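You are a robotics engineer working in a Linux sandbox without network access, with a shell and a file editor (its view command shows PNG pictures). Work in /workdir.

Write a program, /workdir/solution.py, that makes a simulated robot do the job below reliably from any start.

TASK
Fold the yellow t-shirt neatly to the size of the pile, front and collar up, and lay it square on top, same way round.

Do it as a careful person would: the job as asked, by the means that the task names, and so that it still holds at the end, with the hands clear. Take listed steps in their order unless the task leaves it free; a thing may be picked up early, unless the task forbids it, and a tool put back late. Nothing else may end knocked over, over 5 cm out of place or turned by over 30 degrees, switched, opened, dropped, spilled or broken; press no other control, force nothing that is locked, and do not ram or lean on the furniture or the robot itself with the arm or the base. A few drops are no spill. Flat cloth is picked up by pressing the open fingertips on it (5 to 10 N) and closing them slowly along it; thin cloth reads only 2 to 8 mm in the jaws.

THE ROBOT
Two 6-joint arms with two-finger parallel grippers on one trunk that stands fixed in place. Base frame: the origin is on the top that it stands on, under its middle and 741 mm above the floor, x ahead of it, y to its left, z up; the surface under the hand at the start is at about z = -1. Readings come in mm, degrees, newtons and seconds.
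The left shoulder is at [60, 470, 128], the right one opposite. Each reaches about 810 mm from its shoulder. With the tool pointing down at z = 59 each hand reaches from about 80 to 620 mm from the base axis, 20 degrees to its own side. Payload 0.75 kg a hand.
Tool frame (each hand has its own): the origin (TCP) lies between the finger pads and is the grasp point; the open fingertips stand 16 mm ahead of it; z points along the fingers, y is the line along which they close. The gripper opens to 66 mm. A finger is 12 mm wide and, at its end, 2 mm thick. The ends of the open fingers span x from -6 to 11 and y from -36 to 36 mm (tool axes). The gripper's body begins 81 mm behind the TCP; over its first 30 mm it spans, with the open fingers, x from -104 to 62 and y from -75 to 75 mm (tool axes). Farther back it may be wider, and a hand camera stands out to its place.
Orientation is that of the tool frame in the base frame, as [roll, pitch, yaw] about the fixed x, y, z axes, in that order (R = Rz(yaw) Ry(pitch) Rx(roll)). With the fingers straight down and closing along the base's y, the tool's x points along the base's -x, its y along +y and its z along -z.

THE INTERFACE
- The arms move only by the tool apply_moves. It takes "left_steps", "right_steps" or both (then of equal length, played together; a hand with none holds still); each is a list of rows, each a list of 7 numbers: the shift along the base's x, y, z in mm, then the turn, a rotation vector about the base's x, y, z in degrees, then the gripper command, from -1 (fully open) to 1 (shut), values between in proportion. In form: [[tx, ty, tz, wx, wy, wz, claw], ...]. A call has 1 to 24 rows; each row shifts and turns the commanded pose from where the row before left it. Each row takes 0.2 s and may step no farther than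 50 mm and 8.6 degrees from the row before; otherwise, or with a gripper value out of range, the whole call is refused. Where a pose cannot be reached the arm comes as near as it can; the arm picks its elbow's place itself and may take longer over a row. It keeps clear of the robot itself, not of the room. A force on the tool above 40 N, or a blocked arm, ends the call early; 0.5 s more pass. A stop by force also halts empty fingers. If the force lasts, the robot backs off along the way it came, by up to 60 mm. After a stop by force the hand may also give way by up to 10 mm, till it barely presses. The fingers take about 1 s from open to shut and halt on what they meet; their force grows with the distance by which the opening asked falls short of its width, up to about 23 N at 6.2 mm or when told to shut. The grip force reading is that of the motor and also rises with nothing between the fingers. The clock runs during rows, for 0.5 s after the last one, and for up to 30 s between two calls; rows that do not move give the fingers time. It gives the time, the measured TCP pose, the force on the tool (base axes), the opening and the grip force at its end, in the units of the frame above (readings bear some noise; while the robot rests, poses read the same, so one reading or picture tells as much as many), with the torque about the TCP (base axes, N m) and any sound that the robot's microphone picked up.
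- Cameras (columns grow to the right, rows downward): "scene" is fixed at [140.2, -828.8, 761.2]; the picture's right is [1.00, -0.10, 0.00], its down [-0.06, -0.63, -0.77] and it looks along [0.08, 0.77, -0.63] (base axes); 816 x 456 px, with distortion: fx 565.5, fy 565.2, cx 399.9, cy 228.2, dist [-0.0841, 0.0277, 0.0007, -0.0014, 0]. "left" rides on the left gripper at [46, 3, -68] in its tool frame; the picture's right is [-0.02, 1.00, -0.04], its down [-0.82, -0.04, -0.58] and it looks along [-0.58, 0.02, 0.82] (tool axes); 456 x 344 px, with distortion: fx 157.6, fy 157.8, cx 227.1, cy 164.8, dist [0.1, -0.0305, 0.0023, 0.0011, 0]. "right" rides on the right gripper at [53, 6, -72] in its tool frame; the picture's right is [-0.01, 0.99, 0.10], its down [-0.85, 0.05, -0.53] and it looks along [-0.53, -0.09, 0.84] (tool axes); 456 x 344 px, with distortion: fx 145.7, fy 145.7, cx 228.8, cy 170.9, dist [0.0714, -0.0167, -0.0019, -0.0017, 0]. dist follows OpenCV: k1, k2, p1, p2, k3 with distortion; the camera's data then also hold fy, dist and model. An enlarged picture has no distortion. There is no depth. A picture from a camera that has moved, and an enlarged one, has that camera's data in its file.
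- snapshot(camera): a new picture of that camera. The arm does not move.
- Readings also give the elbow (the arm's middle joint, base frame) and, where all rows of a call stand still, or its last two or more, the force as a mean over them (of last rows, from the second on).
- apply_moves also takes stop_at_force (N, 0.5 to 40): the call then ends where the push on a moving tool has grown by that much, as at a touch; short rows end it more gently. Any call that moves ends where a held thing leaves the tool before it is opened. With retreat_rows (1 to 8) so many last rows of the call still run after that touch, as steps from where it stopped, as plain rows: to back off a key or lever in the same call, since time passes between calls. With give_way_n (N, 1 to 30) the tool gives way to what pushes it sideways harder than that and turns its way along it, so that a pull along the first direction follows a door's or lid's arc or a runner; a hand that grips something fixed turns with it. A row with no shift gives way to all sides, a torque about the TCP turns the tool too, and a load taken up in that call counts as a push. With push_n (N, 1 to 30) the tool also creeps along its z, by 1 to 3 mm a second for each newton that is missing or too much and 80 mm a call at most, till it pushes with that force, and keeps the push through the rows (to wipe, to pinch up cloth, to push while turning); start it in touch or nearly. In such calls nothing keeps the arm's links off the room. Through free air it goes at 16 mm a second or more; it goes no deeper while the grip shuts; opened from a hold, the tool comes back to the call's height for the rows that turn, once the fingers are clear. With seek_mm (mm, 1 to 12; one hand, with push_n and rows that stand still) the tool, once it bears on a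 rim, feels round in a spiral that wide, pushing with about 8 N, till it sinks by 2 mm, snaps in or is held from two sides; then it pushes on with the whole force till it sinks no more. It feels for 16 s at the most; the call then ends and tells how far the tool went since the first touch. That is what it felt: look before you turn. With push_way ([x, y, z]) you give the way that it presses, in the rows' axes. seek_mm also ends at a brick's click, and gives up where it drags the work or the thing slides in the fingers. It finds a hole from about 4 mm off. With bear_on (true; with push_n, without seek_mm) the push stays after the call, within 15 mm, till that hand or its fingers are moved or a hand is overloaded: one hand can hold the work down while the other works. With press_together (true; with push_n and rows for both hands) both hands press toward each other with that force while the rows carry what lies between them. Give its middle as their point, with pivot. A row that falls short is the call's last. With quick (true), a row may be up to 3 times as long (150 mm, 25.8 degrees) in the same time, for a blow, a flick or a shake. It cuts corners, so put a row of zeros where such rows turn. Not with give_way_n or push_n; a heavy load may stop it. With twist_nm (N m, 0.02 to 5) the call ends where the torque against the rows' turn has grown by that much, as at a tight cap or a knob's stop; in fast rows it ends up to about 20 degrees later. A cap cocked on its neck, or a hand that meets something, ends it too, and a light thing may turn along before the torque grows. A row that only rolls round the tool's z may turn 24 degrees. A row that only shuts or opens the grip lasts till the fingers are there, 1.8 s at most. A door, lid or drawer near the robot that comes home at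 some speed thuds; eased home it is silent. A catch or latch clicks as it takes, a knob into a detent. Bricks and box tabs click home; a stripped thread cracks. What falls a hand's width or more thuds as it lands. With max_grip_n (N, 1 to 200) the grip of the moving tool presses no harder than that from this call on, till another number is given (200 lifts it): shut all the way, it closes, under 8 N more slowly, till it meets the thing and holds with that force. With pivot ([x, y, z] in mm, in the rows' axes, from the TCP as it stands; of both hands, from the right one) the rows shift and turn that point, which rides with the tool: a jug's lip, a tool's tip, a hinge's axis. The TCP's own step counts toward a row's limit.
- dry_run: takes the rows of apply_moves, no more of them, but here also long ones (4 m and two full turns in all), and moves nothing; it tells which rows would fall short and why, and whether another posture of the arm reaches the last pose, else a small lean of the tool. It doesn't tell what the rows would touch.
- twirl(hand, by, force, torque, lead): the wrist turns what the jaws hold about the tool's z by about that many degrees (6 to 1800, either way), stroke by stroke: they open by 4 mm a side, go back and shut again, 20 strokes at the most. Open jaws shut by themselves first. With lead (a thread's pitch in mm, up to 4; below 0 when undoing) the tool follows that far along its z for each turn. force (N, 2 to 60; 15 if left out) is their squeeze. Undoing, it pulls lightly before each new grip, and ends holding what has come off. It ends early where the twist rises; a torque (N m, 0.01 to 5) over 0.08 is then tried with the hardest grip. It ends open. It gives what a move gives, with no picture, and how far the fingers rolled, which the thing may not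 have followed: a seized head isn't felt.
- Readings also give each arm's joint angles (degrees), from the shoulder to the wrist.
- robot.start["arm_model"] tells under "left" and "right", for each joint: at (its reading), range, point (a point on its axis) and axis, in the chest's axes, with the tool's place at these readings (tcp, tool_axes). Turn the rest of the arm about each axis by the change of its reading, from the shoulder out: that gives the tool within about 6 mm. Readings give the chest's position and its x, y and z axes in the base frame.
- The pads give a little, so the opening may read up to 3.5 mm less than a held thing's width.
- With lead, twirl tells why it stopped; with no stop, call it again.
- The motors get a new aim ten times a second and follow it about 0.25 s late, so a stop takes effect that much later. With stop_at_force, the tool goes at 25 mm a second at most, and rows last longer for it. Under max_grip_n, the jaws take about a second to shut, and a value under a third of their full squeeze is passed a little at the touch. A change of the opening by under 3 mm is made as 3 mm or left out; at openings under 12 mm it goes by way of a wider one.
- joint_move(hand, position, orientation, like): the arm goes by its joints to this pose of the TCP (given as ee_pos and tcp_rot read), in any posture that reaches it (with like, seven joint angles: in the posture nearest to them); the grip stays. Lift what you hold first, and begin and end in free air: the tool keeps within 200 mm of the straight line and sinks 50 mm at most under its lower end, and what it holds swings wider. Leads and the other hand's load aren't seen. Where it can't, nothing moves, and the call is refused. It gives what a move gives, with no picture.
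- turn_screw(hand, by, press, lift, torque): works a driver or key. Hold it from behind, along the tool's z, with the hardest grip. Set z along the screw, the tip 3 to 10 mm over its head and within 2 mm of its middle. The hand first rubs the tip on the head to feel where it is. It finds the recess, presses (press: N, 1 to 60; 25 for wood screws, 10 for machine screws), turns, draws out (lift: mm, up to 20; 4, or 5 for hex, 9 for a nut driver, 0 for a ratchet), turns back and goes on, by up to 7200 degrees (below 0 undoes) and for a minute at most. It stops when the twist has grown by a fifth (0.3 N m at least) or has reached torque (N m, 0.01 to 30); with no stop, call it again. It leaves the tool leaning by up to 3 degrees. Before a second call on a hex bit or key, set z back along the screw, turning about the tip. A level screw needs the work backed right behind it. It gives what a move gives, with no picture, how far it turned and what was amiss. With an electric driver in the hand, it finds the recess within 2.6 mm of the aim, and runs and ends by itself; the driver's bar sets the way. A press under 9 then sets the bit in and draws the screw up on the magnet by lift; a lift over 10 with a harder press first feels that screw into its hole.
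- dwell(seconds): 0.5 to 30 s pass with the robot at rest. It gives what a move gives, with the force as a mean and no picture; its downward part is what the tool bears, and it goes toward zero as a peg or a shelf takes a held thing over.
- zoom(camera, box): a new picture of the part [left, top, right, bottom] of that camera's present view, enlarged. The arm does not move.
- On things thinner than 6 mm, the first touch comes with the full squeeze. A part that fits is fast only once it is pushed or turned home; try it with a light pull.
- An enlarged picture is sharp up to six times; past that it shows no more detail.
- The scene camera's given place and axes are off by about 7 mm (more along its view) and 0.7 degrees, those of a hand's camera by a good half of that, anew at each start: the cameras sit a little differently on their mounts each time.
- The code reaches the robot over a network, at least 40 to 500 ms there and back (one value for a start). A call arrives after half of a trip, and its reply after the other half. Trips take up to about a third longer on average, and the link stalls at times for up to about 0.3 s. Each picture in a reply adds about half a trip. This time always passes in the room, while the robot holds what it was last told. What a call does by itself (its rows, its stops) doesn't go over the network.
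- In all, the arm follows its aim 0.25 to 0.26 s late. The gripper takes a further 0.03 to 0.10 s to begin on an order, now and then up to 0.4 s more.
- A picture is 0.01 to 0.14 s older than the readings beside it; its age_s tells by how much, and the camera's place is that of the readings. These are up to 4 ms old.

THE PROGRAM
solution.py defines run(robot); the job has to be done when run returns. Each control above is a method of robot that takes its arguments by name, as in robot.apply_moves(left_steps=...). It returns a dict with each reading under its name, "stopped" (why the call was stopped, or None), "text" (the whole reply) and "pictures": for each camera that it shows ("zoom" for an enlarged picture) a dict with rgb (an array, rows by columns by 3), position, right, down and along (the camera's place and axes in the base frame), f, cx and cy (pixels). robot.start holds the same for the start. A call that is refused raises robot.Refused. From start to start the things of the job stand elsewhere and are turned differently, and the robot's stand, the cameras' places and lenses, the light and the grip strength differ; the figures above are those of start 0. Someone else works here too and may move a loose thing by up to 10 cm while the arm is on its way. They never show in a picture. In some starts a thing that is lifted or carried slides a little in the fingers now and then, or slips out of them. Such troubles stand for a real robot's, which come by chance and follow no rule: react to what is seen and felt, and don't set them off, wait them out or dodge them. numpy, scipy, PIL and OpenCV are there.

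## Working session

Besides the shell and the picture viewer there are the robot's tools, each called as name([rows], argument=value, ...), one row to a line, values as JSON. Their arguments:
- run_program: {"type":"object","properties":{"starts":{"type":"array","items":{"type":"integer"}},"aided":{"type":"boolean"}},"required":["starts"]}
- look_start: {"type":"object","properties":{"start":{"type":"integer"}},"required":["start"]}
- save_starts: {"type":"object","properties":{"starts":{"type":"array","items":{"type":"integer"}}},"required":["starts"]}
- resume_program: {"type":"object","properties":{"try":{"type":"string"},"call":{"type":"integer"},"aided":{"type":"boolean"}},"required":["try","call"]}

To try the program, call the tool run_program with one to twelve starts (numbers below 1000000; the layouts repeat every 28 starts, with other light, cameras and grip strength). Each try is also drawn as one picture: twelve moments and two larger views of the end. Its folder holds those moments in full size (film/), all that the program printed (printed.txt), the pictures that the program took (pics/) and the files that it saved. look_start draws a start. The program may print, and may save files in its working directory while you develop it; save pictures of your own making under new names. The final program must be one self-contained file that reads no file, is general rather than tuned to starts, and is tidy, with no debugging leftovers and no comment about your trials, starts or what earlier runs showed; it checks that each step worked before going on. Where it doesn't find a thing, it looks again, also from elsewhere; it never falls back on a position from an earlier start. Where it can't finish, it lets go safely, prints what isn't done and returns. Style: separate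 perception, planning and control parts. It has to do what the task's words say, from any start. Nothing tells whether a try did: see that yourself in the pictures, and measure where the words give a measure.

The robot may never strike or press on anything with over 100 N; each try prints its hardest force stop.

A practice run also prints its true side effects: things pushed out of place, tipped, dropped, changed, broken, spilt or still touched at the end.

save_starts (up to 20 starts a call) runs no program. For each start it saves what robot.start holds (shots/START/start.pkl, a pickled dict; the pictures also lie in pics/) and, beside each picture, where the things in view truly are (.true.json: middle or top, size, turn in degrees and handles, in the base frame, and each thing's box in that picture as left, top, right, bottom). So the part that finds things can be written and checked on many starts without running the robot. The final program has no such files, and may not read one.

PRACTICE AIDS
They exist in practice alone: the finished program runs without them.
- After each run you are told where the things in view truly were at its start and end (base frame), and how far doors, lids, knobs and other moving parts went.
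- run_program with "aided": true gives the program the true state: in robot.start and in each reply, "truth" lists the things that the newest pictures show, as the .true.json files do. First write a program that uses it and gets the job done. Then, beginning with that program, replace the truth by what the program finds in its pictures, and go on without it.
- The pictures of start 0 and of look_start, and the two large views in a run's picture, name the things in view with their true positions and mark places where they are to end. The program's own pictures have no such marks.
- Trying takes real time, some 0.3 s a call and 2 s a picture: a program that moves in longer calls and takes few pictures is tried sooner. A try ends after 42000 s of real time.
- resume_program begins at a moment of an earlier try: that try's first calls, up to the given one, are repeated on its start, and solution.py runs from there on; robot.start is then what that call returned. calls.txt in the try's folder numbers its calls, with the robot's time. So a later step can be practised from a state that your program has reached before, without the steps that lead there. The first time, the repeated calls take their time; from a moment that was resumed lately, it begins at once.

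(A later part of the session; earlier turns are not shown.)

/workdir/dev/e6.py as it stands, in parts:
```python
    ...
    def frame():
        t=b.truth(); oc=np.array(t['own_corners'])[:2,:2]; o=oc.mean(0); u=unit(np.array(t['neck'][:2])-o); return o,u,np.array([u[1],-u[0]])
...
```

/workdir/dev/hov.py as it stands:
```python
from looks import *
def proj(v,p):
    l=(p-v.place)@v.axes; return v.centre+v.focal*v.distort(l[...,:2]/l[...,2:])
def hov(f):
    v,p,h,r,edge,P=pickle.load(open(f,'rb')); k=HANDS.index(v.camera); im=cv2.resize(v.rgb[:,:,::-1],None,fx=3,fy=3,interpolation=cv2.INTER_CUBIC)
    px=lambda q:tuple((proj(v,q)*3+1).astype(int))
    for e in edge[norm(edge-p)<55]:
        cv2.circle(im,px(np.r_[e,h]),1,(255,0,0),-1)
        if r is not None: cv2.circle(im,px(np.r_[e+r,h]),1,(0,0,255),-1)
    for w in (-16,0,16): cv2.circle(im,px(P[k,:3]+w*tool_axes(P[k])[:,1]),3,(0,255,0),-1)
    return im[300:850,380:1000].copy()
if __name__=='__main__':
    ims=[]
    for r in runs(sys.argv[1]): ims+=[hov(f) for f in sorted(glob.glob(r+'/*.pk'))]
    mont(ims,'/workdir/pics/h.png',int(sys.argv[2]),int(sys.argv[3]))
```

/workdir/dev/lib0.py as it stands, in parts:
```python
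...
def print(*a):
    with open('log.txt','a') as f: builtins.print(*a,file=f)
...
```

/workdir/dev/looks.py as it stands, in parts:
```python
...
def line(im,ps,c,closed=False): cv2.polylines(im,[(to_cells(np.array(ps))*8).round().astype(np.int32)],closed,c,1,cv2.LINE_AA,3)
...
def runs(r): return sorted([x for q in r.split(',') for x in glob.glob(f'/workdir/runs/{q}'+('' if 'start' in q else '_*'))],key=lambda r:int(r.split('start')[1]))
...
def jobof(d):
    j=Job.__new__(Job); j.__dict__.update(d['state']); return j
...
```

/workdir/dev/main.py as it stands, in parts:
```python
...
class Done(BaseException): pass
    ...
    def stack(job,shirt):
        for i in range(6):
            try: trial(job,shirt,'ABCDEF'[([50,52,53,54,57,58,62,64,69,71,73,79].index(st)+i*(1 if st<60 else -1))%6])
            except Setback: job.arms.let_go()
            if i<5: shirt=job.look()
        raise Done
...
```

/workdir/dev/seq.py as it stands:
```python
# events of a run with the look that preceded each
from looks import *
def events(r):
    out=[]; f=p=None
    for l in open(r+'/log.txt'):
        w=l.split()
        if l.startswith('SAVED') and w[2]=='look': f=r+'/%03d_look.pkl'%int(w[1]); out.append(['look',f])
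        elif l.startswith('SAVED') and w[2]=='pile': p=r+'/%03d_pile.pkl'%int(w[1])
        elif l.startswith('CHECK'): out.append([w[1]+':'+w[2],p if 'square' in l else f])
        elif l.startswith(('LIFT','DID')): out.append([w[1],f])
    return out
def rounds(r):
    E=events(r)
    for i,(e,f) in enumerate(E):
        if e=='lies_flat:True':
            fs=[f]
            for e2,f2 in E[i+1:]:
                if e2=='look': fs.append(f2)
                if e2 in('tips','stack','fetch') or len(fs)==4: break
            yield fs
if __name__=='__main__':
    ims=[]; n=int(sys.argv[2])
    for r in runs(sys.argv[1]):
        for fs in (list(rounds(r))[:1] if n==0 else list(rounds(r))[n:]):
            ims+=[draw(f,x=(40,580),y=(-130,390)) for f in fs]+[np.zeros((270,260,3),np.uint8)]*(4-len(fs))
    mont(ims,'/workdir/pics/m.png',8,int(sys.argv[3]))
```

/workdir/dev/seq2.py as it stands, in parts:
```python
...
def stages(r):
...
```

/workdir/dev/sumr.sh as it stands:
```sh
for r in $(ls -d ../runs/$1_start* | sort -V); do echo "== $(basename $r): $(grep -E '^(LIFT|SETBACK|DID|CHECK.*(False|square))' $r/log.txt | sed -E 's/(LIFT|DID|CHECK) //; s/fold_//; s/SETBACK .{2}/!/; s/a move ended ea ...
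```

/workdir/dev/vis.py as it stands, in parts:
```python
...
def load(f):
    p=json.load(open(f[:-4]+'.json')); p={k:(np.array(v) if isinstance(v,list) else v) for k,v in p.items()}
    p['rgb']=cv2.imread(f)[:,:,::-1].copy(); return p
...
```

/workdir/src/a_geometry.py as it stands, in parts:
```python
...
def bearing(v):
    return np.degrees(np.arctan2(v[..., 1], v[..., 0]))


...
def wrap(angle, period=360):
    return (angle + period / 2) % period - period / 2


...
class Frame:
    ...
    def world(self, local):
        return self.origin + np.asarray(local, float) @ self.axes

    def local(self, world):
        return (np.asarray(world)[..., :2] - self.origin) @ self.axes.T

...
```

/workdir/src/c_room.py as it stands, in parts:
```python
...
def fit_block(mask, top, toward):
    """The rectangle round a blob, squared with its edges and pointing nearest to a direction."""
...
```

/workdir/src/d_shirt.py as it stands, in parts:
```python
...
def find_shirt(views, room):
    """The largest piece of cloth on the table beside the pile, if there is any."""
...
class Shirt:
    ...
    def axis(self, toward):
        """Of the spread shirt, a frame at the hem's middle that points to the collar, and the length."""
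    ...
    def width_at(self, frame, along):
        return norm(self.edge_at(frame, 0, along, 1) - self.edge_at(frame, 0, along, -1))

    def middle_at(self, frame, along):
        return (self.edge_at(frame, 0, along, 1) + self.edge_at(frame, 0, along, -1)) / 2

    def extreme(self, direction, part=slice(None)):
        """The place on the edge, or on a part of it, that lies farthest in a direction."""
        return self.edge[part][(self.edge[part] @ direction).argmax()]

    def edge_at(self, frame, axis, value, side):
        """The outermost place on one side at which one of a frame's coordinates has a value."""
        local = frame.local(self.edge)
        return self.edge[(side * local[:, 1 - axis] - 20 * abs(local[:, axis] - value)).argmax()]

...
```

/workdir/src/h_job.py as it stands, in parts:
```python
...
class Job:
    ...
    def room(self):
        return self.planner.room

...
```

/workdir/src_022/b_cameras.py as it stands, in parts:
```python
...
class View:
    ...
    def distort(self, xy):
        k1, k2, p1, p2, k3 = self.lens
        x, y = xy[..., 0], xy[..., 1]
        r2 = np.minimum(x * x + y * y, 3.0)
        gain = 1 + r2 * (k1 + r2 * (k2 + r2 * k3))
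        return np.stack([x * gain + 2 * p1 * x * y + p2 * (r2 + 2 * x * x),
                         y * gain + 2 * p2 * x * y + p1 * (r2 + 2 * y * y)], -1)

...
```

```bash
cd /workdir/dev; python seq2.py 024 200; python t_sc.py 024; cat t_stack.py; cat fin.py | head -40
```

```text
start31
start31 [442. 178.] 0.92 [156, 166, 175] [221. 183.] 0.90 [168, 176, 175] over [-5. 11.  7.  0.] neck [85.  7.]
start32 [444. 167.] 0.88 [126, 155, 159] [222. 169.] 0.86 [153, 161, 163] over [ 3. 10. 14. -6.] neck [92.  9.]
start33 [436. 161.] 0.91 [156, 150, 143] [217. 166.] 0.91 [150, 163, 162] over [-1. -4. 11. 16.] neck [ 89. -45.]
start35 [448. 176.] 0.89 [138, 168, 168] [217. 173.] 0.92 [167, 169, 158] over [ 4.  9. 14.  9.] neck [102.  24.]
start37 [443. 159.] 0.88 [126, 144, 156] [217. 163.] 0.88 [141, 158, 157] over [14. 10.  3.  3.] neck [109. -28.]
start38 [441. 164.] 0.91 [138, 154, 158] [209. 172.] 0.91 [156, 162, 168] over [ 5. -5.  2. 27.] neck [103. -32.]
start39 [446. 161.] 0.93 [142, 154, 158] [217. 164.] 0.92 [156, 162, 157] over [11. -6.  9. 20.] neck [106.  -6.]
start40 [440. 158.] 0.91 [125, 150, 156] [210. 160.] 0.94 [153, 156, 155] over [ 9. 11.  9. -2.] neck [112. -22.]
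start43 [443. 170.] 0.93 [160, 166, 159] [222. 177.] 0.90 [160, 173, 162] over [-5.  8. 13. 21.] neck [93. 11.]
start47 [428. 180.] 0.88 [145, 166, 170] [207. 184.] 0.89 [166, 173, 183] over [12.  5.  5. 10.] neck [106. -12.]
start48 [439. 163.] 0.92 [134, 156, 160] [222. 175.] 0.89 [133, 173, 157] over [16. 11. 11. 22.] neck [115. -59.]
start49 [445. 174.] 0.89 [139, 162, 170] [217. 177.] 0.90 [162, 173, 171] over [-6. 13. 13. -6.] neck [78. 19.]
start31 neck/grips before    6 after    3 final [85.  7.] gap 117 in [10.  8.] shift [-4, -3] z [11.  8.] op ['7.2', '6.6'] [  0 -25 -90   1   6 -85]
start32 neck/grips before    9 after   -3 final [92.  9.] gap 103 in [8. 9.] shift [-3, -3] z [12.  6.] op ['5.8', '6.4'] [ -4 -32 -98   0   4 -89]
start33 neck/grips before  -36 after  -38 final [ 89. -45.] gap 101 in [5. 9.] shift [-6, -4] z [12.  7.] op ['6.5', '6.2'] [  5 -33 -82   1   4 -82]
start35 neck/grips before    7 after   19 final [102.  24.] gap 106 in [ 8. 10.] shift [-4, -3] z [9. 9.] op ['6.8', '6.4'] [  3 -31  96  -1  10  96]
start37 neck/grips before   -3 after  -24 final [109. -28.] gap 100 in [7. 5.] shift [-3, -4] z [8. 9.] op ['7.7', '6.5'] [ -2 -38  86   0   8  88]
start38 neck/grips before  -17 after  -39 final [103. -32.] gap 103 in [ 4. 10.] shift [-7, -4] z [ 9. 11.] op ['4.1', '6.7'] [  16    8 -104  -11   28   89]
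start39 neck/grips before  -21 after   -5 final [106.  -6.] gap 98 in [ 5. 14.] shift [-5, -2] z [13. 11.] op ['6.3', '6.6'] [ -6 -46 -97   2   9  80]
start40 neck/grips before  -10 after  -21 final [112. -22.] gap 93 in [ 9. 10.] shift [-3, -4] z [13.  9.] op ['6.1', '5.8'] [  3 -36 -86   0   1 -86]
start43 neck/grips before   -6 after    8 final [93. 11.] gap 113 in [11. 11.] shift [-2, -1] z [13. 12.] op ['5.8', '7.9'] [  1 -38 -88   0  12  92]
start47 neck/grips before   -4 after   -8 final [106. -12.] gap 118 in [8. 2.] shift [-2, -7] z [8. 9.] op ['4.8', '6.7'] [  5 -29  96  -1   6 102]
start48 neck/grips before  -35 after  -61 final [115. -59.] gap 107 in [ 8. 16.] shift [-3, 0] z [9. 7.] op ['5.7', '9.1'] [  16    8 -106  -10   27   86]
start49 neck/grips before    8 after   10 final [78. 19.] gap 112 in [7. 3.] shift [-4, -7] z [13.  8.] op ['7.4', '6.2'] [  2 -41 -88   0   8  92]
from env import *
for s in range(28):
    T=[]
    for f in glob.glob(f'/workdir/shots/{s}/pics/*.true.json'): T+=json.load(open(f))['things']
    p=max([t for t in T if t['name'].startswith('folded')],key=lambda t:t['centre'][2])
    room=Room(table=p['centre'][2]-50,pile=Block(Frame(np.array(p['centre'][:2]),heading(p['yaw']+90)),np.array([221.,187]),p['centre'][2]+5))
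    pl=Planner(room); parcel=Block(Frame(np.array([225.,120]),heading(180)),np.array([225.,188]),20)
    pts=parcel.frame.world([(-100,-68),(-100,68)])
    route=lambda g:stack_poses(g,parcel,room,30); t=time.time()
    opts=[(c,g,BOTH,route) for c,g in grips(pl,ASIDE,pts,np.array([parcel.frame.along]*2),room.table,BOTH)]
    try: g=choose_grip(pl,opts)[0]
    except Setback: print(s,'FAIL',[(o[1][:,5].round(),pl.faults(pl.settle(np.array(route(o[1])),BOTH)).max(-1).round(),pl.faults(pl.settle(np.array(route(o[1])),BOTH)).argmax(-1)[-1]) for o in opts]); continue
    t=time.time()-t; q=pl.track(g,route(g),BOTH); i=norm(q[:,0,3:5]).argmax()
    print(s,round(t,1),pl.faults(q).max().round(),'L',g[0,3:].round(),q[i,0,3:].round(),q[-1,0,3:].round(),'R',g[1,3:].round(),q[-1,1,3:].round(),p['yaw']+90)
from looks import *
def final(f):
    d=pickle.load(open(f,'rb')); room=d['state']['planner'].room; t=tr(d,'folded yellow t-shirt')
    if not d['views']: return np.zeros((200,200,3),np.uint8)
    B=Block(Frame(np.array(t['centre'][:2]),heading(t['yaw']+90)),np.array([229.,189]),0) if t else Block(room.pile.frame,np.array([229.,189]),0)
    g=B.frame.world(np.stack(np.mgrid[165:-165:-1,165:-165:-1],-1)); im=0
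    for v in d['views'][:2]:
        l=(np.dstack([g,np.full(g.shape[:2],room.pile.top+15)])-v.place)@v.axes; px=(v.centre+v.focal*v.distort(l[...,:2]/l[...,2:])).astype(np.float32)
        im=im+cv2.remap(v.rgb,px,None,cv2.INTER_CUBIC)/2.
    im=im.astype(np.uint8)[:,:,::-1].copy()
    for m,c in ((0,(255,0,255)),(25,(0,0,255))): cv2.rectangle(im,(165-94-m,165-114-m),(165+94+m,165+114+m),c,1)
    s=tr(d)
    if s:
        for p,c in zip(s['own_corners']+[s['neck']],[(0,0,255)]*2+[(255,0,255)]*2+[(255,0,0)]): cv2.circle(im,tuple((165-B.frame.local(np.array(p))[::-1]).astype(int)),3,c,-1)
    cv2.putText(im,f.split('start')[1].split('_')[0],(4,14),0,0.5,(255,255,255),1); return im
if __name__=='__main__':
    ims=[]
    for r in runs(sys.argv[1]):
        ps=sorted(glob.glob(r+'/*pile.pkl')); fs=sorted(glob.glob(r+'/*look.pkl'))
        if not fs or not ps or ps[-1]<fs[-1]: continue
        ims+=[draw(f,x=(30,400),y=(-70,300)) for f in fs[len(fs)-int(sys.argv[2]):]]+[final(ps[-1])]
    mont(ims,'/workdir/pics/m.png',int(sys.argv[3]),int(sys.argv[4]))
```

View /workdir/pics/m.png

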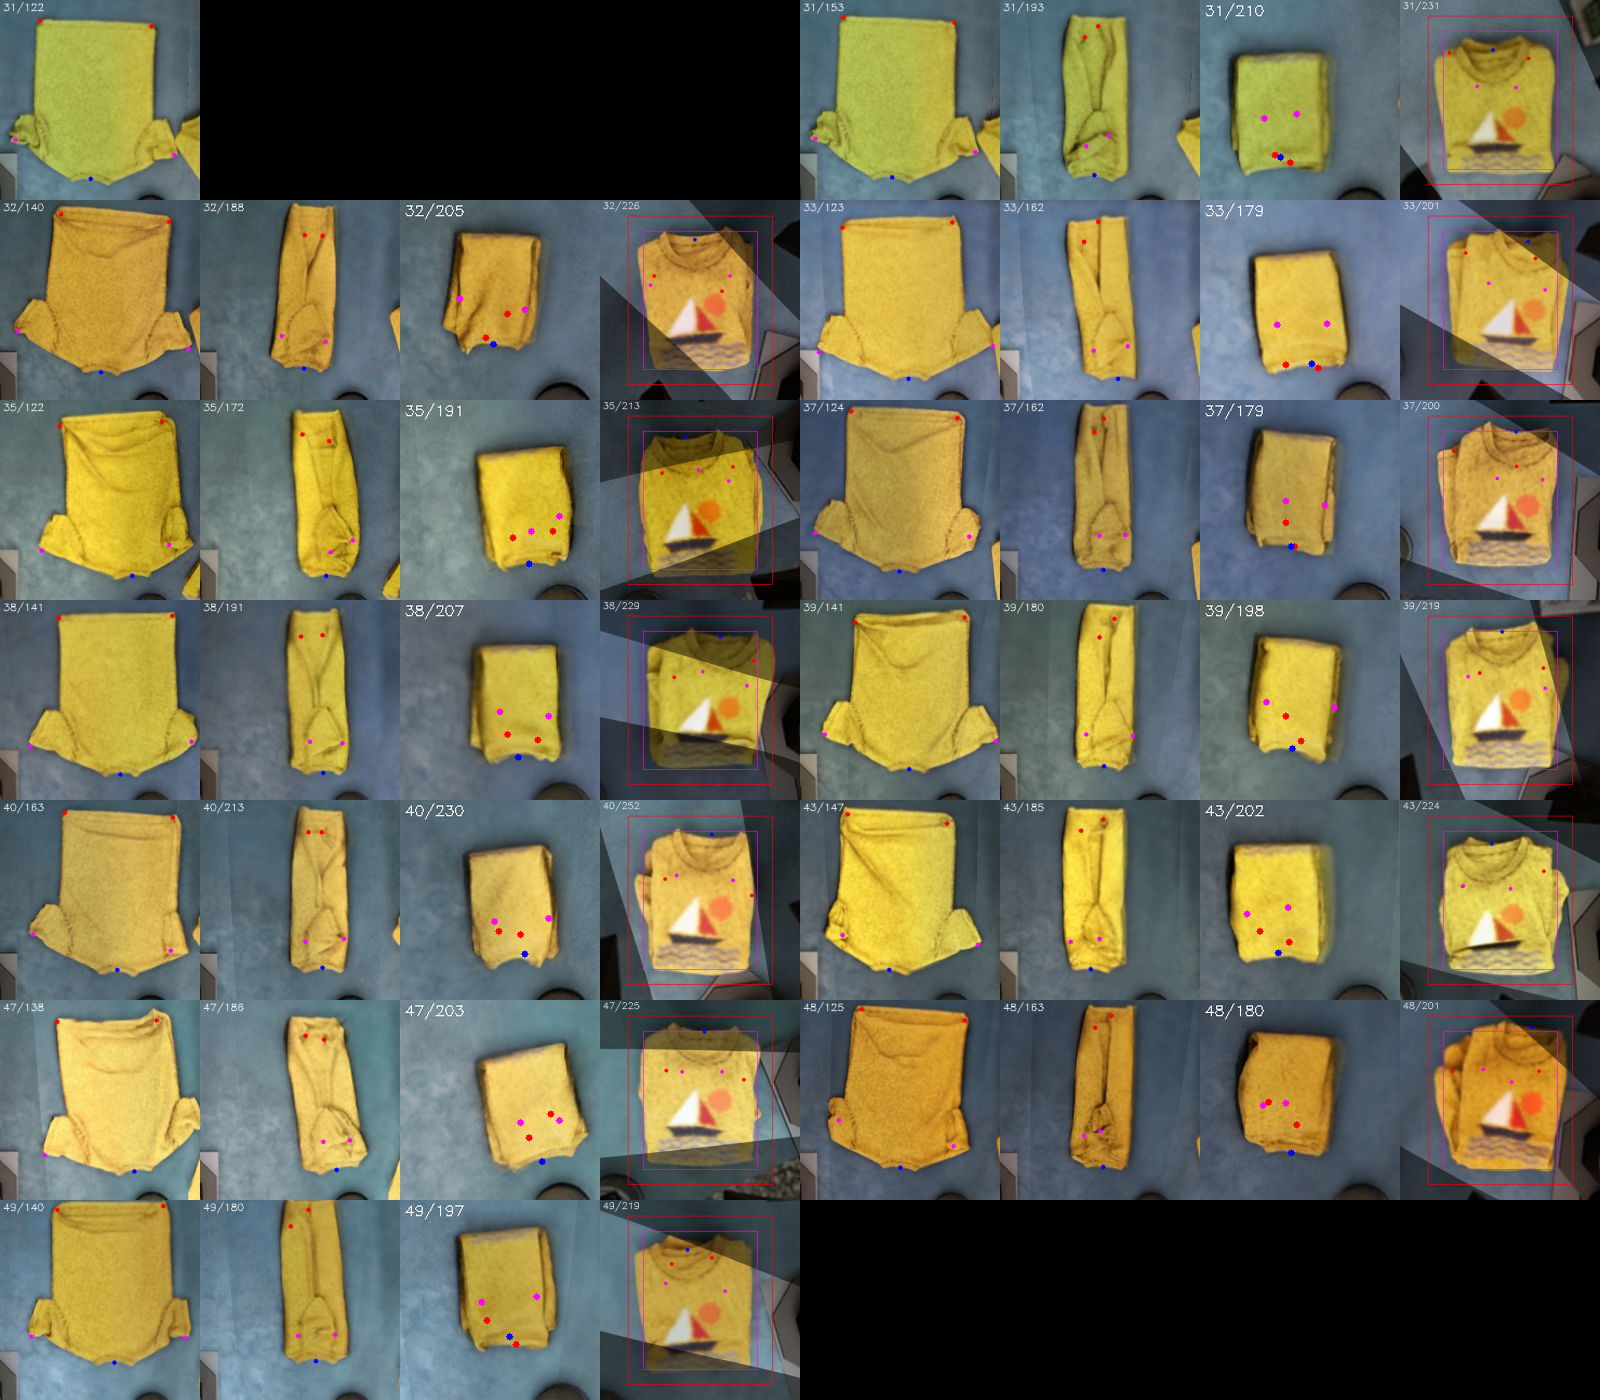

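```bash
cd /workdir/dev; cat > t_neck.py <<'E'
from seq2 import *
for R in sys.argv[1:]:
  Q=[]
  for r in runs(R):
    for fs in stages(r):
        if len(fs)<3: continue
        o=[]
        d=pickle.load(open(fs[0],'rb')); j=jobof(d); s=find_shirt(d['views'],j.room); F,L=s.axis(j.place.along); o+=[F.local(np.array(tr(d)['neck']))[1]]
        d=pickle.load(open(fs[1],'rb')); s=find_shirt(d['views'],j.room); b=fit_block(s.mask,0,j.place.along); n=np.array(tr(d)['neck'])
        o+=[F.local(n)[1]]+[F.local(s.edge_at(F,0,u,sd))[1] for u in(30,L/2,L-110,L-55) for sd in(1,-1)]+[b.frame.local(n)[1]]
        d=pickle.load(open(fs[2],'rb')); s=find_shirt(d['views'],j.room); b=fit_block(s.mask,0,j.place.along); n=np.array(tr(d)['neck'])
        o+=[b.frame.local(n)[1],wrap(bearing(b.frame.along)-bearing(F.along)),np.diff(b.frame.local([s.edge_at(b.frame,1,v,-1) for v in(-55,55)])[:,0])[0],b.frame.local(s.middle_at(b.frame,-b.size[0]/2+34))[1],s.width_at(b.frame,-b.size[0]/2+34),*b.size]
        Q.append(o); print(r[-7:],np.round(o).astype(int))
  print('mean',np.mean(Q,0).round());print('std ',np.std(Q,0).round())
E
echo "cols: neck_flat neck_strip(F) edges hem(R,L) mid(R,L) L-110(R,L) L-55(R,L) neck_in_strip neck_in_parcel turn foldskew midv foldwidth size"; python t_neck.py 024 025; grep -h TRIAL ../runs/025_*/log.txt | head -0
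```

```text
cols: neck_flat neck_strip(F) edges hem(R,L) mid(R,L) L-110(R,L) L-55(R,L) neck_in_strip neck_in_parcel turn foldskew midv foldwidth size
start31 [ -1   5  72 -82  85 -81  91 -81  95 -77  -4  -1   2  -2   0 169 221 183]
start32 [  5  11  58 -68  80 -76  84 -75  82 -80   8  14  -3 -12  -2 154 222 169]
start33 [  3  29  64 -90  72 -79  78 -65  77 -63  20  11   5   9   1 153 217 166]
start35 [  5  -9  66 -68  92 -76  90 -80  80 -82 -13  -7   2  -3   1 167 217 173]
start37 [ -5   6  58 -66  70 -74  78 -75  81 -75   3   5  -2   2   0 143 217 163]
start38 [  4  10  61 -74  72 -82  81 -78  79 -76   7   5  -1   1   0 156 209 172]
start39 [  5 -10  61 -83  64 -90  67 -89  61 -89   3   9  -6  -5  -1 156 217 164]
start40 [  5  20  59 -65  76 -74  83 -71  82 -70  12  14   7  -2   0 152 210 160]
start43 [-14 -11  69 -89  74 -92  75 -87  77 -77  -9   0   4   4   3 158 222 177]
start47 [  6  14  78 -71  88 -78  89 -76 101 -77   1  -1   4   7   0 167 207 184]
start48 [ 13  21  64 -69  78 -77  84 -73  86 -73  12  16   3   1   6 152 222 175]
start49 [  4   8  66 -73  82 -80  91 -75  94 -76  -4   2   1  -9  -2 163 217 177]
mean [  3.   8.  65. -75.  78. -80.  83. -77.  83. -76.   3.   6.   1.  -1.   0. 157. 217. 172.]
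std  [ 6. 12.  6.  8.  8.  5.  7.  6. 10.  6.  9.  7.  3.  6.  2.  7.  5.  8.]
start50 [  8   4  73 -62  87 -83  93 -87  91 -84   1   5   1  -5  -1 176 214 188]
start52 [ -5   5  46 -77  66 -94  75 -94  84 -93   7   9  -5   1   0 166 211 186]
start54 [  4 -11  69 -59  72 -79  75 -89  73 -93   1   4  -3   0   1 159 222 170]
start57 [ -6  -2  61 -66  78 -89  86 -93  88 -96   2   3  -1  -4  -2 170 211 189]
start58 [  4  11  77 -61  96 -79 100 -81 100 -86   3   5  -1  -9   2 177 213 191]
start62 [  2   7  58 -88  75 -93  82 -93  82 -91   8  13  -1  -6  -1 170 219 189]
start64 [  7  16  70 -89  73 -94  81 -88  84 -81  14  13   5   2   0 169 229 176]
start69 [ 10  17  70 -69  87 -82  93 -84  92 -86  12  15   1  -2   1 172 213 187]
start71 [ 15   6  58 -72  81 -89  83 -93  82 -99  14  15  -4  -9   0 169 208 186]
start73 [  3   9  64 -79  90 -91  99 -93 102 -95   3   4   4  -6  -5 187 213 205]
start79 [ 11  15  50 -75  72 -86  81 -89  82 -83  16  17   7   0   2 159 218 177]
mean [  5.   7.  63. -72.  80. -87.  86. -89.  87. -90.   7.   9.   0.  -3.  -0. 170. 216. 186.]
std  [ 6.  8.  9. 10.  9.  6.  8.  4.  8.  6.  5.  5.  4.  4.  2.  8.  6.  9.]
```

```bash
cd /workdir/dev; cat > t_neck2.py <<'E'
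from seq2 import *
Q=[];ims=[]
for R in sys.argv[1:]:
  for r in runs(R):
    for fs in stages(r):
        d=pickle.load(open(fs[0],'rb')); j=jobof(d); s=find_shirt(d['views'],j.room); F,L=s.axis(j.place.along); t=tr(d)
        c=F.local(np.array(t['own_corners'])); n=F.local(np.array(t['neck']))
        h=[F.local(s.extreme([-1,sd]@F.axes)) for sd in(1,-1)]
        Q.append([n[1],n[0]-L,c[:2,1].mean()-np.mean(h,0)[1],c[2:,1].mean(),*[F.local(s.middle_at(F,L-u))[1] for u in(8,15,25)]])
        g=F.world(np.stack(np.mgrid[L-50:L+30:0.5,-100:100:0.5],-1)); v=d['views'][0]
        l=(np.dstack([g,np.full(g.shape[:2],j.room.table+3)])-v.place)@v.axes; px=(v.centre+v.focal*v.distort(l[...,:2]/l[...,2:])).astype(np.float32)
        im=cv2.remap(v.rgb,px,None,cv2.INTER_CUBIC)[:,:,::-1].copy(); cv2.circle(im,(int(2*(n[1]+100)),int(2*(n[0]-L+50))),3,(255,0,0),-1); cv2.line(im,(200,0),(200,160),(0,0,255))
        for e in F.local(s.edge): cv2.circle(im,(int(2*(e[1]+100)),int(2*(e[0]-L+50))),1,(255,255,255),-1)
        ims.append(im)
Q=np.array(Q); print(Q.mean(0),Q.std(0)); print((Q[:,4:]-Q[:,:1]).mean(0),(Q[:,4:]-Q[:,:1]).std(0))
ims=ims[:24]; cv2.imwrite('/workdir/pics/n.png',np.vstack([np.hstack(ims[i:i+4]) for i in range(0,24,4)]))
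E
python t_neck2.py 024 025
```

```text
[ 3.6 -1.  -1.  -2.4  6.3  6.2  6.2] [ 6.1  3.4  6.2 26.9  6.   5.5  6.7]
[2.7 2.6 2.6] [4.8 5.6 7.4]
```

View /workdir/pics/n.png

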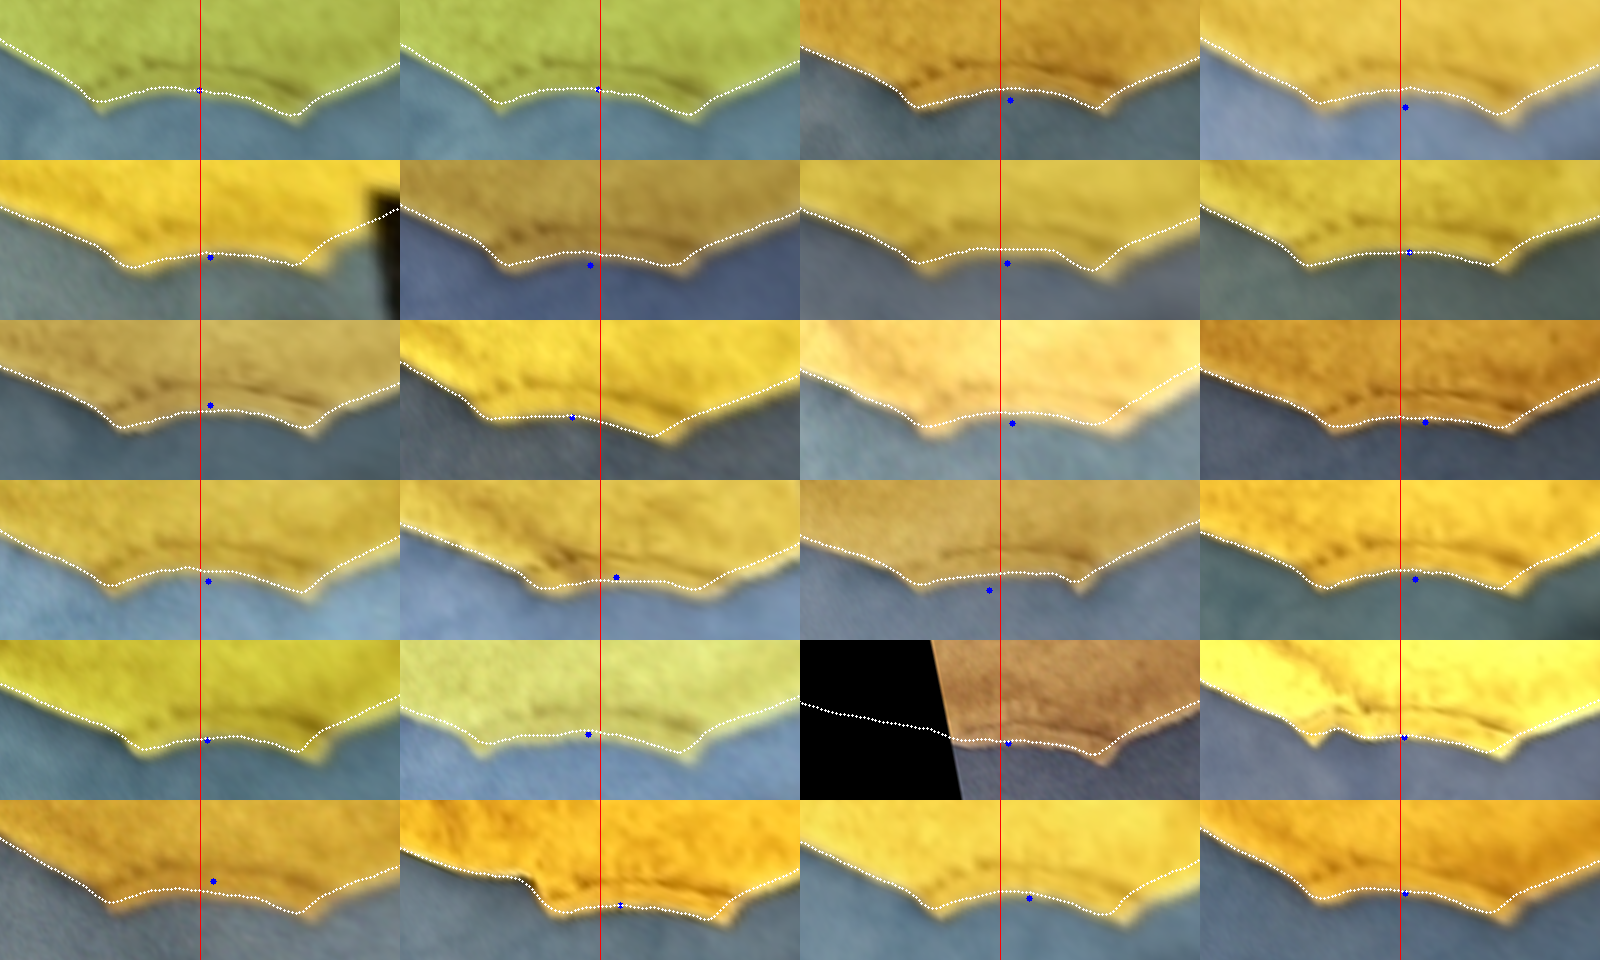

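```bash
cd /workdir/dev; for r in ../runs/025_*; do grep -h TRIAL $r/log.txt | head -3 | sed "s/^/${r: -2} /" ; done | sort -k3,3 | sed -E 's/size.*gap/gap/; s/ z \[.*//; s/TRIAL //' | cut -c1-150
```

```text
50 A before [-8, -10, -8] after [-25, 30, -27] drop 213 gap 140 du [1.9] op [6.6, 8.8]
57 A before [-10, 52, -38] after [-16, 72, -43] drop 195 gap 135 du [-2.2] op [5.7, 6.2]
58 A before [-13, 14, -35] after [-25, 17, -29] drop 207 gap 134 du [6.9] op [3.8, 8.1]
62 A before [-16, 4, -25] after [-31, 40, -49] drop 204 gap 136 du [1.1] op [4.8, 7.0]
64 A before [-5, 97, -103] after [-3, 78, -83] drop 219 gap 138 du [-4.4] op [6.7, 2.8]
69 A before [-40, 85, -94] after [-47, 116, -65] drop 211 gap 133 du [0.6] op [2.3, 6.5]
50 B before [-7, 40, -21] after [-23, 109, -44] drop 218 gap 140 du [1.7] op [2.4, 6.3]
58 B before [-34, 30, -42] after [-30, 96, -28] drop 213 gap 119 du [1.3] op [2.2, 7.8]
64 B before [-16, 10, -26] after [-21, 58, -82] drop 231 gap 128 du [0.] op [4.8, 3.0]
69 B before [-22, 31, -43] after [-33, 80, -56] drop 215 gap 133 du [2.7] op [2.3, 5.7]
71 B before [4, 26, -77] after [-2, 97, -71] drop 214 gap 126 du [4.8] op [2.6, 5.5]
50 C before [-41, 104, -58] after [-43, 106, -49] drop 208 gap 139 du [1.2] op [2.4, 8.4]
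52 C before [-19, -20, -13] after [-36, 63, -38] drop 219 gap 127 du [5.3] op [8.0, 5.6]
69 C before [-18, 23, -30] after [-26, 30, -44] drop 205 gap 135 du [3.] op [5.7, 6.1]
71 C before [-11, 6, -70] after [-11, 11, -82] drop 198 gap 131 du [2.9] op [5.2, 7.8]
73 C before [-16, 53, -51] after [-15, 61, -46] drop 209 gap 145 du [2.2] op [4.7, 6.0]
52 D before [-71, 49, -86] after [-44, 61, -81] drop 237 gap 127 du [-2.6] op [1.6, 4.0]
54 D before [-13, 10, 2] after [-9, 31, -15] drop 216 gap 121 du [4.5] op [5.9, 6.5]
71 D before [-15, -4, -15] after [-14, 10, -50] drop 200 gap 137 du [0.4] op [6.7, 6.7]
73 D before [-16, 48, -47] after [-15, 48, -45] drop 204 gap 152 du [2.] op [5.3, 6.2]
79 D before [-28, 53, -63] after [-41, 55, -60] drop 207 gap 125 du [4.4] op [4.6, 5.9]
52 E before [-29, 108, -71] after [-71, 96, -50] drop 225 gap 159 du [4.3] op [1.2, 6.8]
54 E before [-22, 20, -42] after [-33, 56, -46] drop 209 gap 133 du [8.5] op [6.5, 6.8]
57 E before [-1, 13, -18] after [-16, 24, -42] drop 191 gap 136 du [-1.5] op [7.8, 7.8]
62 E before [-18, 79, -54] after [-20, 85, -46] drop 199 gap 134 du [0.8] op [7.0, 8.5]
73 E before [-14, 14, -13] after [-2, 38, -36] drop 195 gap 150 du [4.2] op [8.0, 7.8]
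79 E before [-35, 30, -59] after [-28, 61, -47] drop 205 gap 119 du [5.5] op [7.3, 6.6]
54 F before [-42, 66, -45] after [-64, 132, -66] drop 203 gap 136 du [2.6] op [2.2, 6.8]
57 F before [-4, 18, -41] after [-10, 55, -40] drop 200 gap 131 du [2.3] op [5.9, 6.8]
58 F before [-2, 11, -6] after [-5, 28, -21] drop 205 gap 138 du [-1.4] op [5.9, 7.6]
62 F before [-21, 59, -43] after [-19, 79, -49] drop 203 gap 135 du [1.1] op [5.2, 6.3]
64 F before [-9, 77, -100] after [1, 79, -133] drop 216 gap 138 du [0.2] op [6.2, 3.0]
79 F before [-21, 6, -39] after [-17, 46, -35] drop 216 gap 122 du [2.5] op [6.6, 6.3]
```

```bash
cd /workdir/dev; cat flat.py; sh sumr.sh 025 | cut -c1-330; python flat.py 025 8 200 | tail -40
```

```text
# all looks that followed a hem lay
from looks import *
def flats(spec):
    for r in runs(spec):
        last=None
        for l in open(r+'/log.txt'):
            if l.startswith('LIFT'): last=l.split()[1]
            if l.startswith('SAVED') and 'look' in l:
                if last=='hem': yield r+'/%03d_look.pkl'%int(l.split()[1])
                last=None
if __name__=='__main__':
    ims=[]
    for f in flats(sys.argv[1]):
        d=pickle.load(open(f,'rb')); j=jobof(d); s=find_shirt(d['views'],j.room)
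        if s.printed: continue
        F,L=s.axis(j.place.along); t=tr(d)
        def ex(im,d,room): line(im,F.world([(0,0),(L,0)]),(0,0,255))
        ims.append(draw(f,ex,x=(40,580),y=(-140,400)))
        print(f.split('runs/')[1][:-9],j.place.origin,'L %d'%L,'neck',t and F.local(np.array(t['neck'])).round(),'top',[int(F.local(s.edge_at(F,1,v,1))[0]) for v in(-130,-92,92,130)],'w',[int(F.local(s.edge_at(F,0,u,k))[1]) for u in (40,200) for k in(-1,1)],'span',F.local(s.edge)[:,1].min().round(),F.local(s.edge)[:,1].max().round(),int(s.area/1e3))
    mont(ims,'/workdir/pics/m.png',int(sys.argv[2]),int(sys.argv[3]))
== 025_start50: tips sleeves hem sides half 
== 025_start52: tips hem !the cloth slipped out of the fingers',) tips sleeves ends sleeves hem sides half !the fingers did not catch the cloth',) !the fingers did not catch the cloth',) 
== 025_start53: tips hem lies_flat-NO sleeves hem lies_flat-NO sleeves !the shirt is not where it was seen',) lies_flat-NO sleeves hem !the fingers did not catch the cloth',) sides tips sleeves !the shirt is not where it was seen',) sleeves !it would not come to lie as it should',) 
== 025_start54: tips ends sleeves hem lies_flat-NO sleeves hem sides half 
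== 025_start57: tips hem lies_flat-NO sleeves hem lies_flat-NO sleeves hem sides half 
== 025_start58: tips hem lies_flat-NO sleeves hem lies_flat-NO sleeves hem sides half !the fingers did not catch the cloth',) 
== 025_start62: tips sleeves hem sides half 
== 025_start64: tips hem lies_flat-NO sleeves hem sides !the fingers did not catch the cloth',) half half 
== 025_start69: tips hem lies_flat-NO sleeves hem sides half ! 1 (left hand): the force on the tool passed its limit at 48 N (the readings are from after the stop) 
== 025_start71: tips sleeves ends sleeves ends sleeves hem sides half 
== 025_start73: tips sleeves hem lies_flat-NO sleeves sleeves hem sides half is_parcel-NO 
== 025_start79: tips sleeves hem sides half !the fingers did not catch the cloth',) 
025_start50/121 [550.  90.] L 433 neck [432.   8.] top [393, 408, 419, 401] w [-155, 155, -156, 157] span -231.0 233.0 144
025_start52/110 [540. 120.] L 284 neck [264. -72.] top [229, 237, 145, 145] w [-68, 43, -88, 71] span -97.0 81.0 42
025_start52/208 [540. 120.] L 431 neck [436.  -5.] top [396, 411, 404, 389] w [-157, 157, -155, 155] span -189.0 237.0 138
025_start53/139 [550. 100.] L 409 neck [412.  10.] top [374, 386, 390, 364] w [-152, 152, -158, 158] span -239.0 195.0 133
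025_start53/203 [550. 100.] L 437 neck [437.   8.] top [401, 416, 418, 392] w [-159, 157, -157, 157] span -242.0 191.0 143
025_start54/146 [540. 130.] L 387 neck [384. -43.] top [340, 376, 370, 358] w [-147, 163, -224, 140] span -249.0 211.0 127
025_start54/183 [540. 130.] L 437 neck [437.   4.] top [396, 412, 418, 400] w [-157, 155, -154, 153] span -229.0 236.0 144
025_start57/140 [550.  80.] L 369 neck [367. -24.] top [322, 345, 357, 344] w [-154, 148, -168, 154] span -193.0 228.0 119
025_start57/179 [550.  80.] L 428 neck [426.  -6.] top [398, 414, 409, 395] w [-159, 160, -159, 159] span -200.0 235.0 142
025_start58/141 [520. 140.] L 397 neck [395. -18.] top [349, 371, 381, 365] w [-156, 160, -151, 153] span -177.0 228.0 126
025_start58/181 [520. 140.] L 412 neck [414.   4.] top [380, 396, 396, 378] w [-159, 158, -154, 153] span -241.0 207.0 136
025_start62/125 [520. 110.] L 433 neck [432.   2.] top [386, 406, 416, 400] w [-156, 159, -158, 160] span -212.0 245.0 143
025_start64/141 [550.  90.] L 426 neck [417.   7.] top [381, 401, 412, 398] w [-153, 155, -153, 156] span -188.0 239.0 138
025_start69/140 [530. 140.] L 434 neck [437.  10.] top [398, 411, 422, 403] w [-152, 152, -156, 155] span -230.0 206.0 141
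025_start71/206 [530. 130.] L 433 neck [433.  15.] top [394, 408, 417, 395] w [-157, 155, -156, 155] span -232.0 239.0 144
025_start73/123 [510. 110.] L 393 neck [394.  29.] top [349, 370, 366, 287] w [-150, 147, -146, 145] span -207.0 159.0 115
025_start73/182 [510. 110.] L 427 neck [424.   3.] top [376, 397, 411, 395] w [-151, 150, -153, 153] span -230.0 185.0 134
025_start79/127 [550. 100.] L 435 neck [432.  11.] top [391, 407, 418, 401] w [-151, 152, -153, 155] span -217.0 230.0 142
```

View /workdir/pics/m.png

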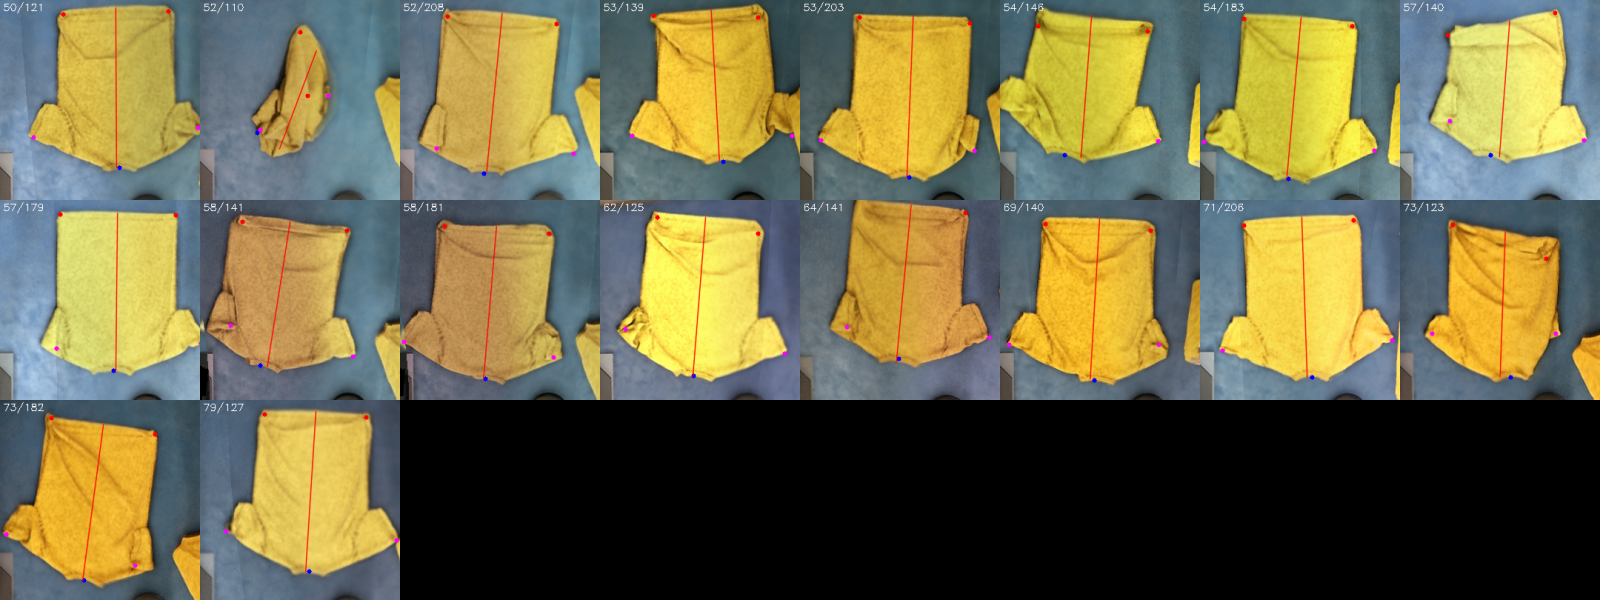

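```bash
cd /workdir/dev; grep -B12 -A3 SETBACK ../runs/025_start53/log.txt | cut -c1-190 | head -75; cat hov.py
```

```text
  #134 [2] t208 look/travel/follow 11 r [ 300 -100  380    2   30   90] err [  6.6   5.1 -15.1] F [1.4, 0.0, -2.0] op 65.8
  #137 [1] t210 look/travel/follow 3 l [320 380 410  16  -3 -90] err [-1.5 -5.3  1.7] F [1.0, -1.0, 1.6] op 65.5
  #137 [1] t210 look/travel/follow 3 r [ 300 -160  390    9   10   90] err [0.  1.5 2.5] F [-2.7, -4.0, -5.1] op 65.8
SAVED 139 look
SAVED 139 look
CHECK lies_flat False
LIFT sleeves
  #140 [2] t215 approach/travel/follow 8 l [226 304 102   0   0  28] err [-2.9  3.7  6.7] F [1.2, 0.9, 2.2] op 45.6
  #140 [2] t215 approach/travel/follow 8 r [ 236 -102  102    6   -5  140] err [-0.2 -1.   5.4] F [-1.0, -0.5, 1.2] op 45.9
  #141 [1] t216 approach/move/follow 2 l [226 304  42   0   0  28] err [-2.8 -0.3  3.8] F [0.8, -0.8, 1.1] op 45.6
  #141 [1] t216 approach/move/follow 2 r [ 236 -102   42    6   -5  140] err [-0.7 -1.1  3.4] F [-0.2, 0.5, 1.1] op 45.9
SHIFT left [225.5 304.1] [2 2]
SETBACK ('the shirt is not where it was seen',)
SHIFT right [ 235.9 -101.5] None
  #144 [1] t218 set_down/let_go/grip 1 l [226 304  42   0   0  28] err [-3.  -0.7  2.5] F [0.0, -1.6, 1.9] op 42.6
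  #144 [1] t218 set_down/let_go/grip 1 r [ 236 -102   42    6   -5  140] err [-1.3 -0.7  2.9] F [1.2, 1.6, 0.9] op 42.9
--
  #223 [11] t342 trim/move/follow 1 r [188 104  14   5   0   0] err [  1.7  -2.9 -13. ] F [1.4, 5.3, -0.3] op 2.2
  #224 [14] t344 fold_over/smooth_off/grip 1 r [188 104  14   5   0   0] err [  1.1  -3.  -15.8] F [1.9, 7.5, 0.1] op 16.3
  #225 [15] t345 smooth_off/move/follow 4 r [188 119  84   7   8   0] err [  1.6  -3.9 -26.8] F [0.5, 3.7, -1.0] op 16.3
  #226 [2] t348 take/travel/follow 8 r [ 270 -450  360   16    0   45] err [-3.   1.8 -1.3] F [-1.8, 0.1, -3.5] op 16.3
  #227 [1] t350 approach/travel/follow 6 l [522 247 102   8  -4 -26] err [-4.6  9.7 -6.7] F [-4.5, 3.0, -0.7] op 31.8
  #228 [1] t351 approach/move/follow 2 l [522 247  42   8  -4 -26] err [0.3 1.3 2.9] F [1.0, -0.4, 0.6] op 31.8
SHIFT left [521.9 246.7] [ 4 -4]
  #230 [1] t353 press/move/follow 1 l [523 244  10   8  -3 -26] err [-0.5 -0.3  2.1] F [1.3, -1.0, 1.0] op 31.8
  #231 [6] t354 press/move/follow 1 l [523 244   2   8  -3 -26] err [-0.2 -1.3  2.8] F [0.8, -0.1, 0.6] op 31.8
  #232 [24] t356 pinch/pinch/press 7 l [523 244   2   8  -3 -26] err [-0.3 -9.9 -6.9] F [1.5, -1.2, 8.0] op 0.0
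  #233 [14] t358 pinch/let_go/grip 1 l [523 244 -10   8  -3 -26] err [6.  3.4 5.1] F [1.4, 2.0, 10.4] op 42.6
  #234 [10] t359 withdraw/move/follow 3 l [517 247  80   8  -3 -26] err [ -5.1   2.9 -19.1] F [0.7, 0.0, -2.1] op 43.2
SETBACK ('the fingers did not catch the cloth',)
DID fold_sides
  #235 [1] t361 set_down/let_go/grip 1 l [517 247  80   8  -3 -26] err [ -5.2   2.9 -19. ] F [-0.1, 0.0, -2.8] op 43.2
  #235 [1] t361 set_down/let_go/grip 1 r [ 269 -449  359   16    0   45] err [-1.8  1.7 -0.7] F [-0.8, 0.1, -2.4] op 43.4
--
  #260 [6] t406 look/travel/follow 10 l [300 260 390   8 -15 -90] err [ 5.6 -2.  -4.3] F [-1.2, -0.2, -3.5] op 65.5
  #260 [6] t406 look/travel/follow 10 r [ 300 -100  380    2   30   90] err [  6.9   1.4 -10.2] F [-0.1, 0.0, -2.1] op 65.7
  #263 [1] t408 look/travel/follow 3 l [320 380 410  16  -3 -90] err [ 2.6 -3.5  1.4] F [0.9, -2.1, 2.6] op 65.5
  #263 [1] t408 look/travel/follow 3 r [ 300 -160  390    9   10   90] err [-1.   1.4  4.5] F [-2.4, -3.7, -3.7] op 65.7
SAVED 265 look
SAVED 265 look
LIFT sleeves
  #266 [2] t412 approach/travel/follow 5 l [533 321 102   3  -5 -56] err [-11.   -0.3   2.3] F [-5.2, 0.9, -2.1] op 45.6
  #266 [2] t412 approach/travel/follow 5 r [308 -86 102   4  -4 136] err [-3.7  3.   2.2] F [0.2, 0.1, 1.7] op 45.8
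  #267 [1] t413 approach/move/follow 2 l [533 321  42   3  -5 -56] err [-0.3 -0.8  6.1] F [0.9, -0.4, 1.2] op 45.6
  #267 [1] t413 approach/move/follow 2 r [308 -86  42   4  -4 136] err [-3.6 -0.   2.7] F [0.2, 0.7, 1.3] op 45.8
SHIFT left [532.7 320.5] [2 0]
SETBACK ('the shirt is not where it was seen',)
SHIFT right [307.8 -85.7] None
  #270 [1] t416 set_down/let_go/grip 1 l [533 321  42   3  -5 -56] err [-1.6 -1.1  3.6] F [-1.9, 0.5, 0.0] op 42.6
  #270 [1] t416 set_down/let_go/grip 1 r [308 -86  42   4  -4 136] err [-2.9 -1.6  1. ] F [-0.6, 0.3, 1.9] op 42.8
--
  #297 [49] t455 pinch/pinch/press 7 l [530 319   0   4  -6 -57] err [ 2.9 -2.9 -6.2] F [-0.7, -1.0, 8.5] op 2.2
  #297 [49] t455 pinch/pinch/press 7 r [304 -85   1   2  -3 132] err [-0.7  3.2 -6.6] F [0.3, 0.9, 10.0] op 1.9
  #298 [63] t459 carry/move/follow 19 l [114 291 360   1  -3 -95] err [ 3.6 -1.7  0.6] F [1.1, -2.7, 3.0] op 2.1
  #298 [63] t459 carry/move/follow 19 r [  76 -154  360    0    1   85] err [ 2.3  7.  -4.8] F [0.5, 3.3, 2.0] op 1.8
  #299 [17] t460 carry/move/follow 1 l [114 291 360   1  -3 -95] err [ 3.6 -1.5  1.1] F [2.5, -2.1, 2.6] op 2.1
  #299 [17] t460 carry/move/follow 1 r [  76 -154  365    0    2   85] err [ 1.5  6.1 -8.9] F [0.9, -0.4, -3.1] op 1.8
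  #300 [70] t465 carry/move/follow 18 l [530 326   6   3   0 -95] err [-5.4  0.1 -5.8] F [-4.9, 0.4, 0.6] op 2.1
  #300 [70] t465 carry/move/follow 18 r [ 491 -119    6    0    0   85] err [-8.1  0.4 -6.3] F [-5.9, -4.3, 0.5] op 1.8
  #301 [15] t466 spread/smooth_off/grip 1 l [530 326   6   3   0 -95] err [-4.2  0.4 -5.3] F [-5.0, 1.4, 0.9] op 16.1
  #301 [15] t466 spread/smooth_off/grip 1 r [ 491 -119    6    0    0   85] err [-7.7  0.7 -7.2] F [-4.7, -3.1, 0.4] op 15.8
  #302 [19] t468 smooth_off/move/follow 5 l [557 339  76  18   2 -96] err [ -4.9   0.8 -20.7] F [-1.1, 0.1, -3.3] op 16.1
  #302 [19] t468 smooth_off/move/follow 5 r [ 519 -128   76    1    1   85] err [ -6.2   1.4 -24.3] F [0.6, 1.0, -2.9] op 15.8
SETBACK ('it would not come to lie as it should',)
  #303 [1] t469 set_down/let_go/grip 1 l [557 339  76  18   2 -96] err [ -3.9   0.7 -18.7] F [1.2, -1.2, -1.6] op 43.0
  #303 [1] t469 set_down/let_go/grip 1 r [ 519 -128   76    1    1   85] err [ -5.3   2.5 -16.6] F [0.8, 0.2, -0.4] op 42.8
  #304 [1] t471 withdraw/move/follow 3 l [545 337 164  18   2 -96] err [ -0.   5. -21.] F [0.2, -0.1, -2.7] op 43.0
from looks import *
def proj(v,p):
    l=(p-v.place)@v.axes; return v.centre+v.focal*v.distort(l[...,:2]/l[...,2:])
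def hov(f):
    v,p,h,r,edge,P=pickle.load(open(f,'rb')); k=HANDS.index(v.camera); im=cv2.resize(v.rgb[:,:,::-1],None,fx=3,fy=3,interpolation=cv2.INTER_CUBIC)
    px=lambda q:tuple((proj(v,q)*3+1).astype(int))
    for e in edge[norm(edge-p)<55]:
        cv2.circle(im,px(np.r_[e,h]),1,(255,0,0),-1)
        if r is not None: cv2.circle(im,px(np.r_[e+r,h]),1,(0,0,255),-1)
    for w in (-16,0,16): cv2.circle(im,px(P[k,:3]+w*tool_axes(P[k])[:,1]),3,(0,255,0),-1)
    return im[300:850,380:1000].copy()
if __name__=='__main__':
    ims=[]
    for r in runs(sys.argv[1]): ims+=[hov(f) for f in sorted(glob.glob(r+'/*.pk'))]
    mont(ims,'/workdir/pics/h.png',int(sys.argv[2]),int(sys.argv[3]))
```

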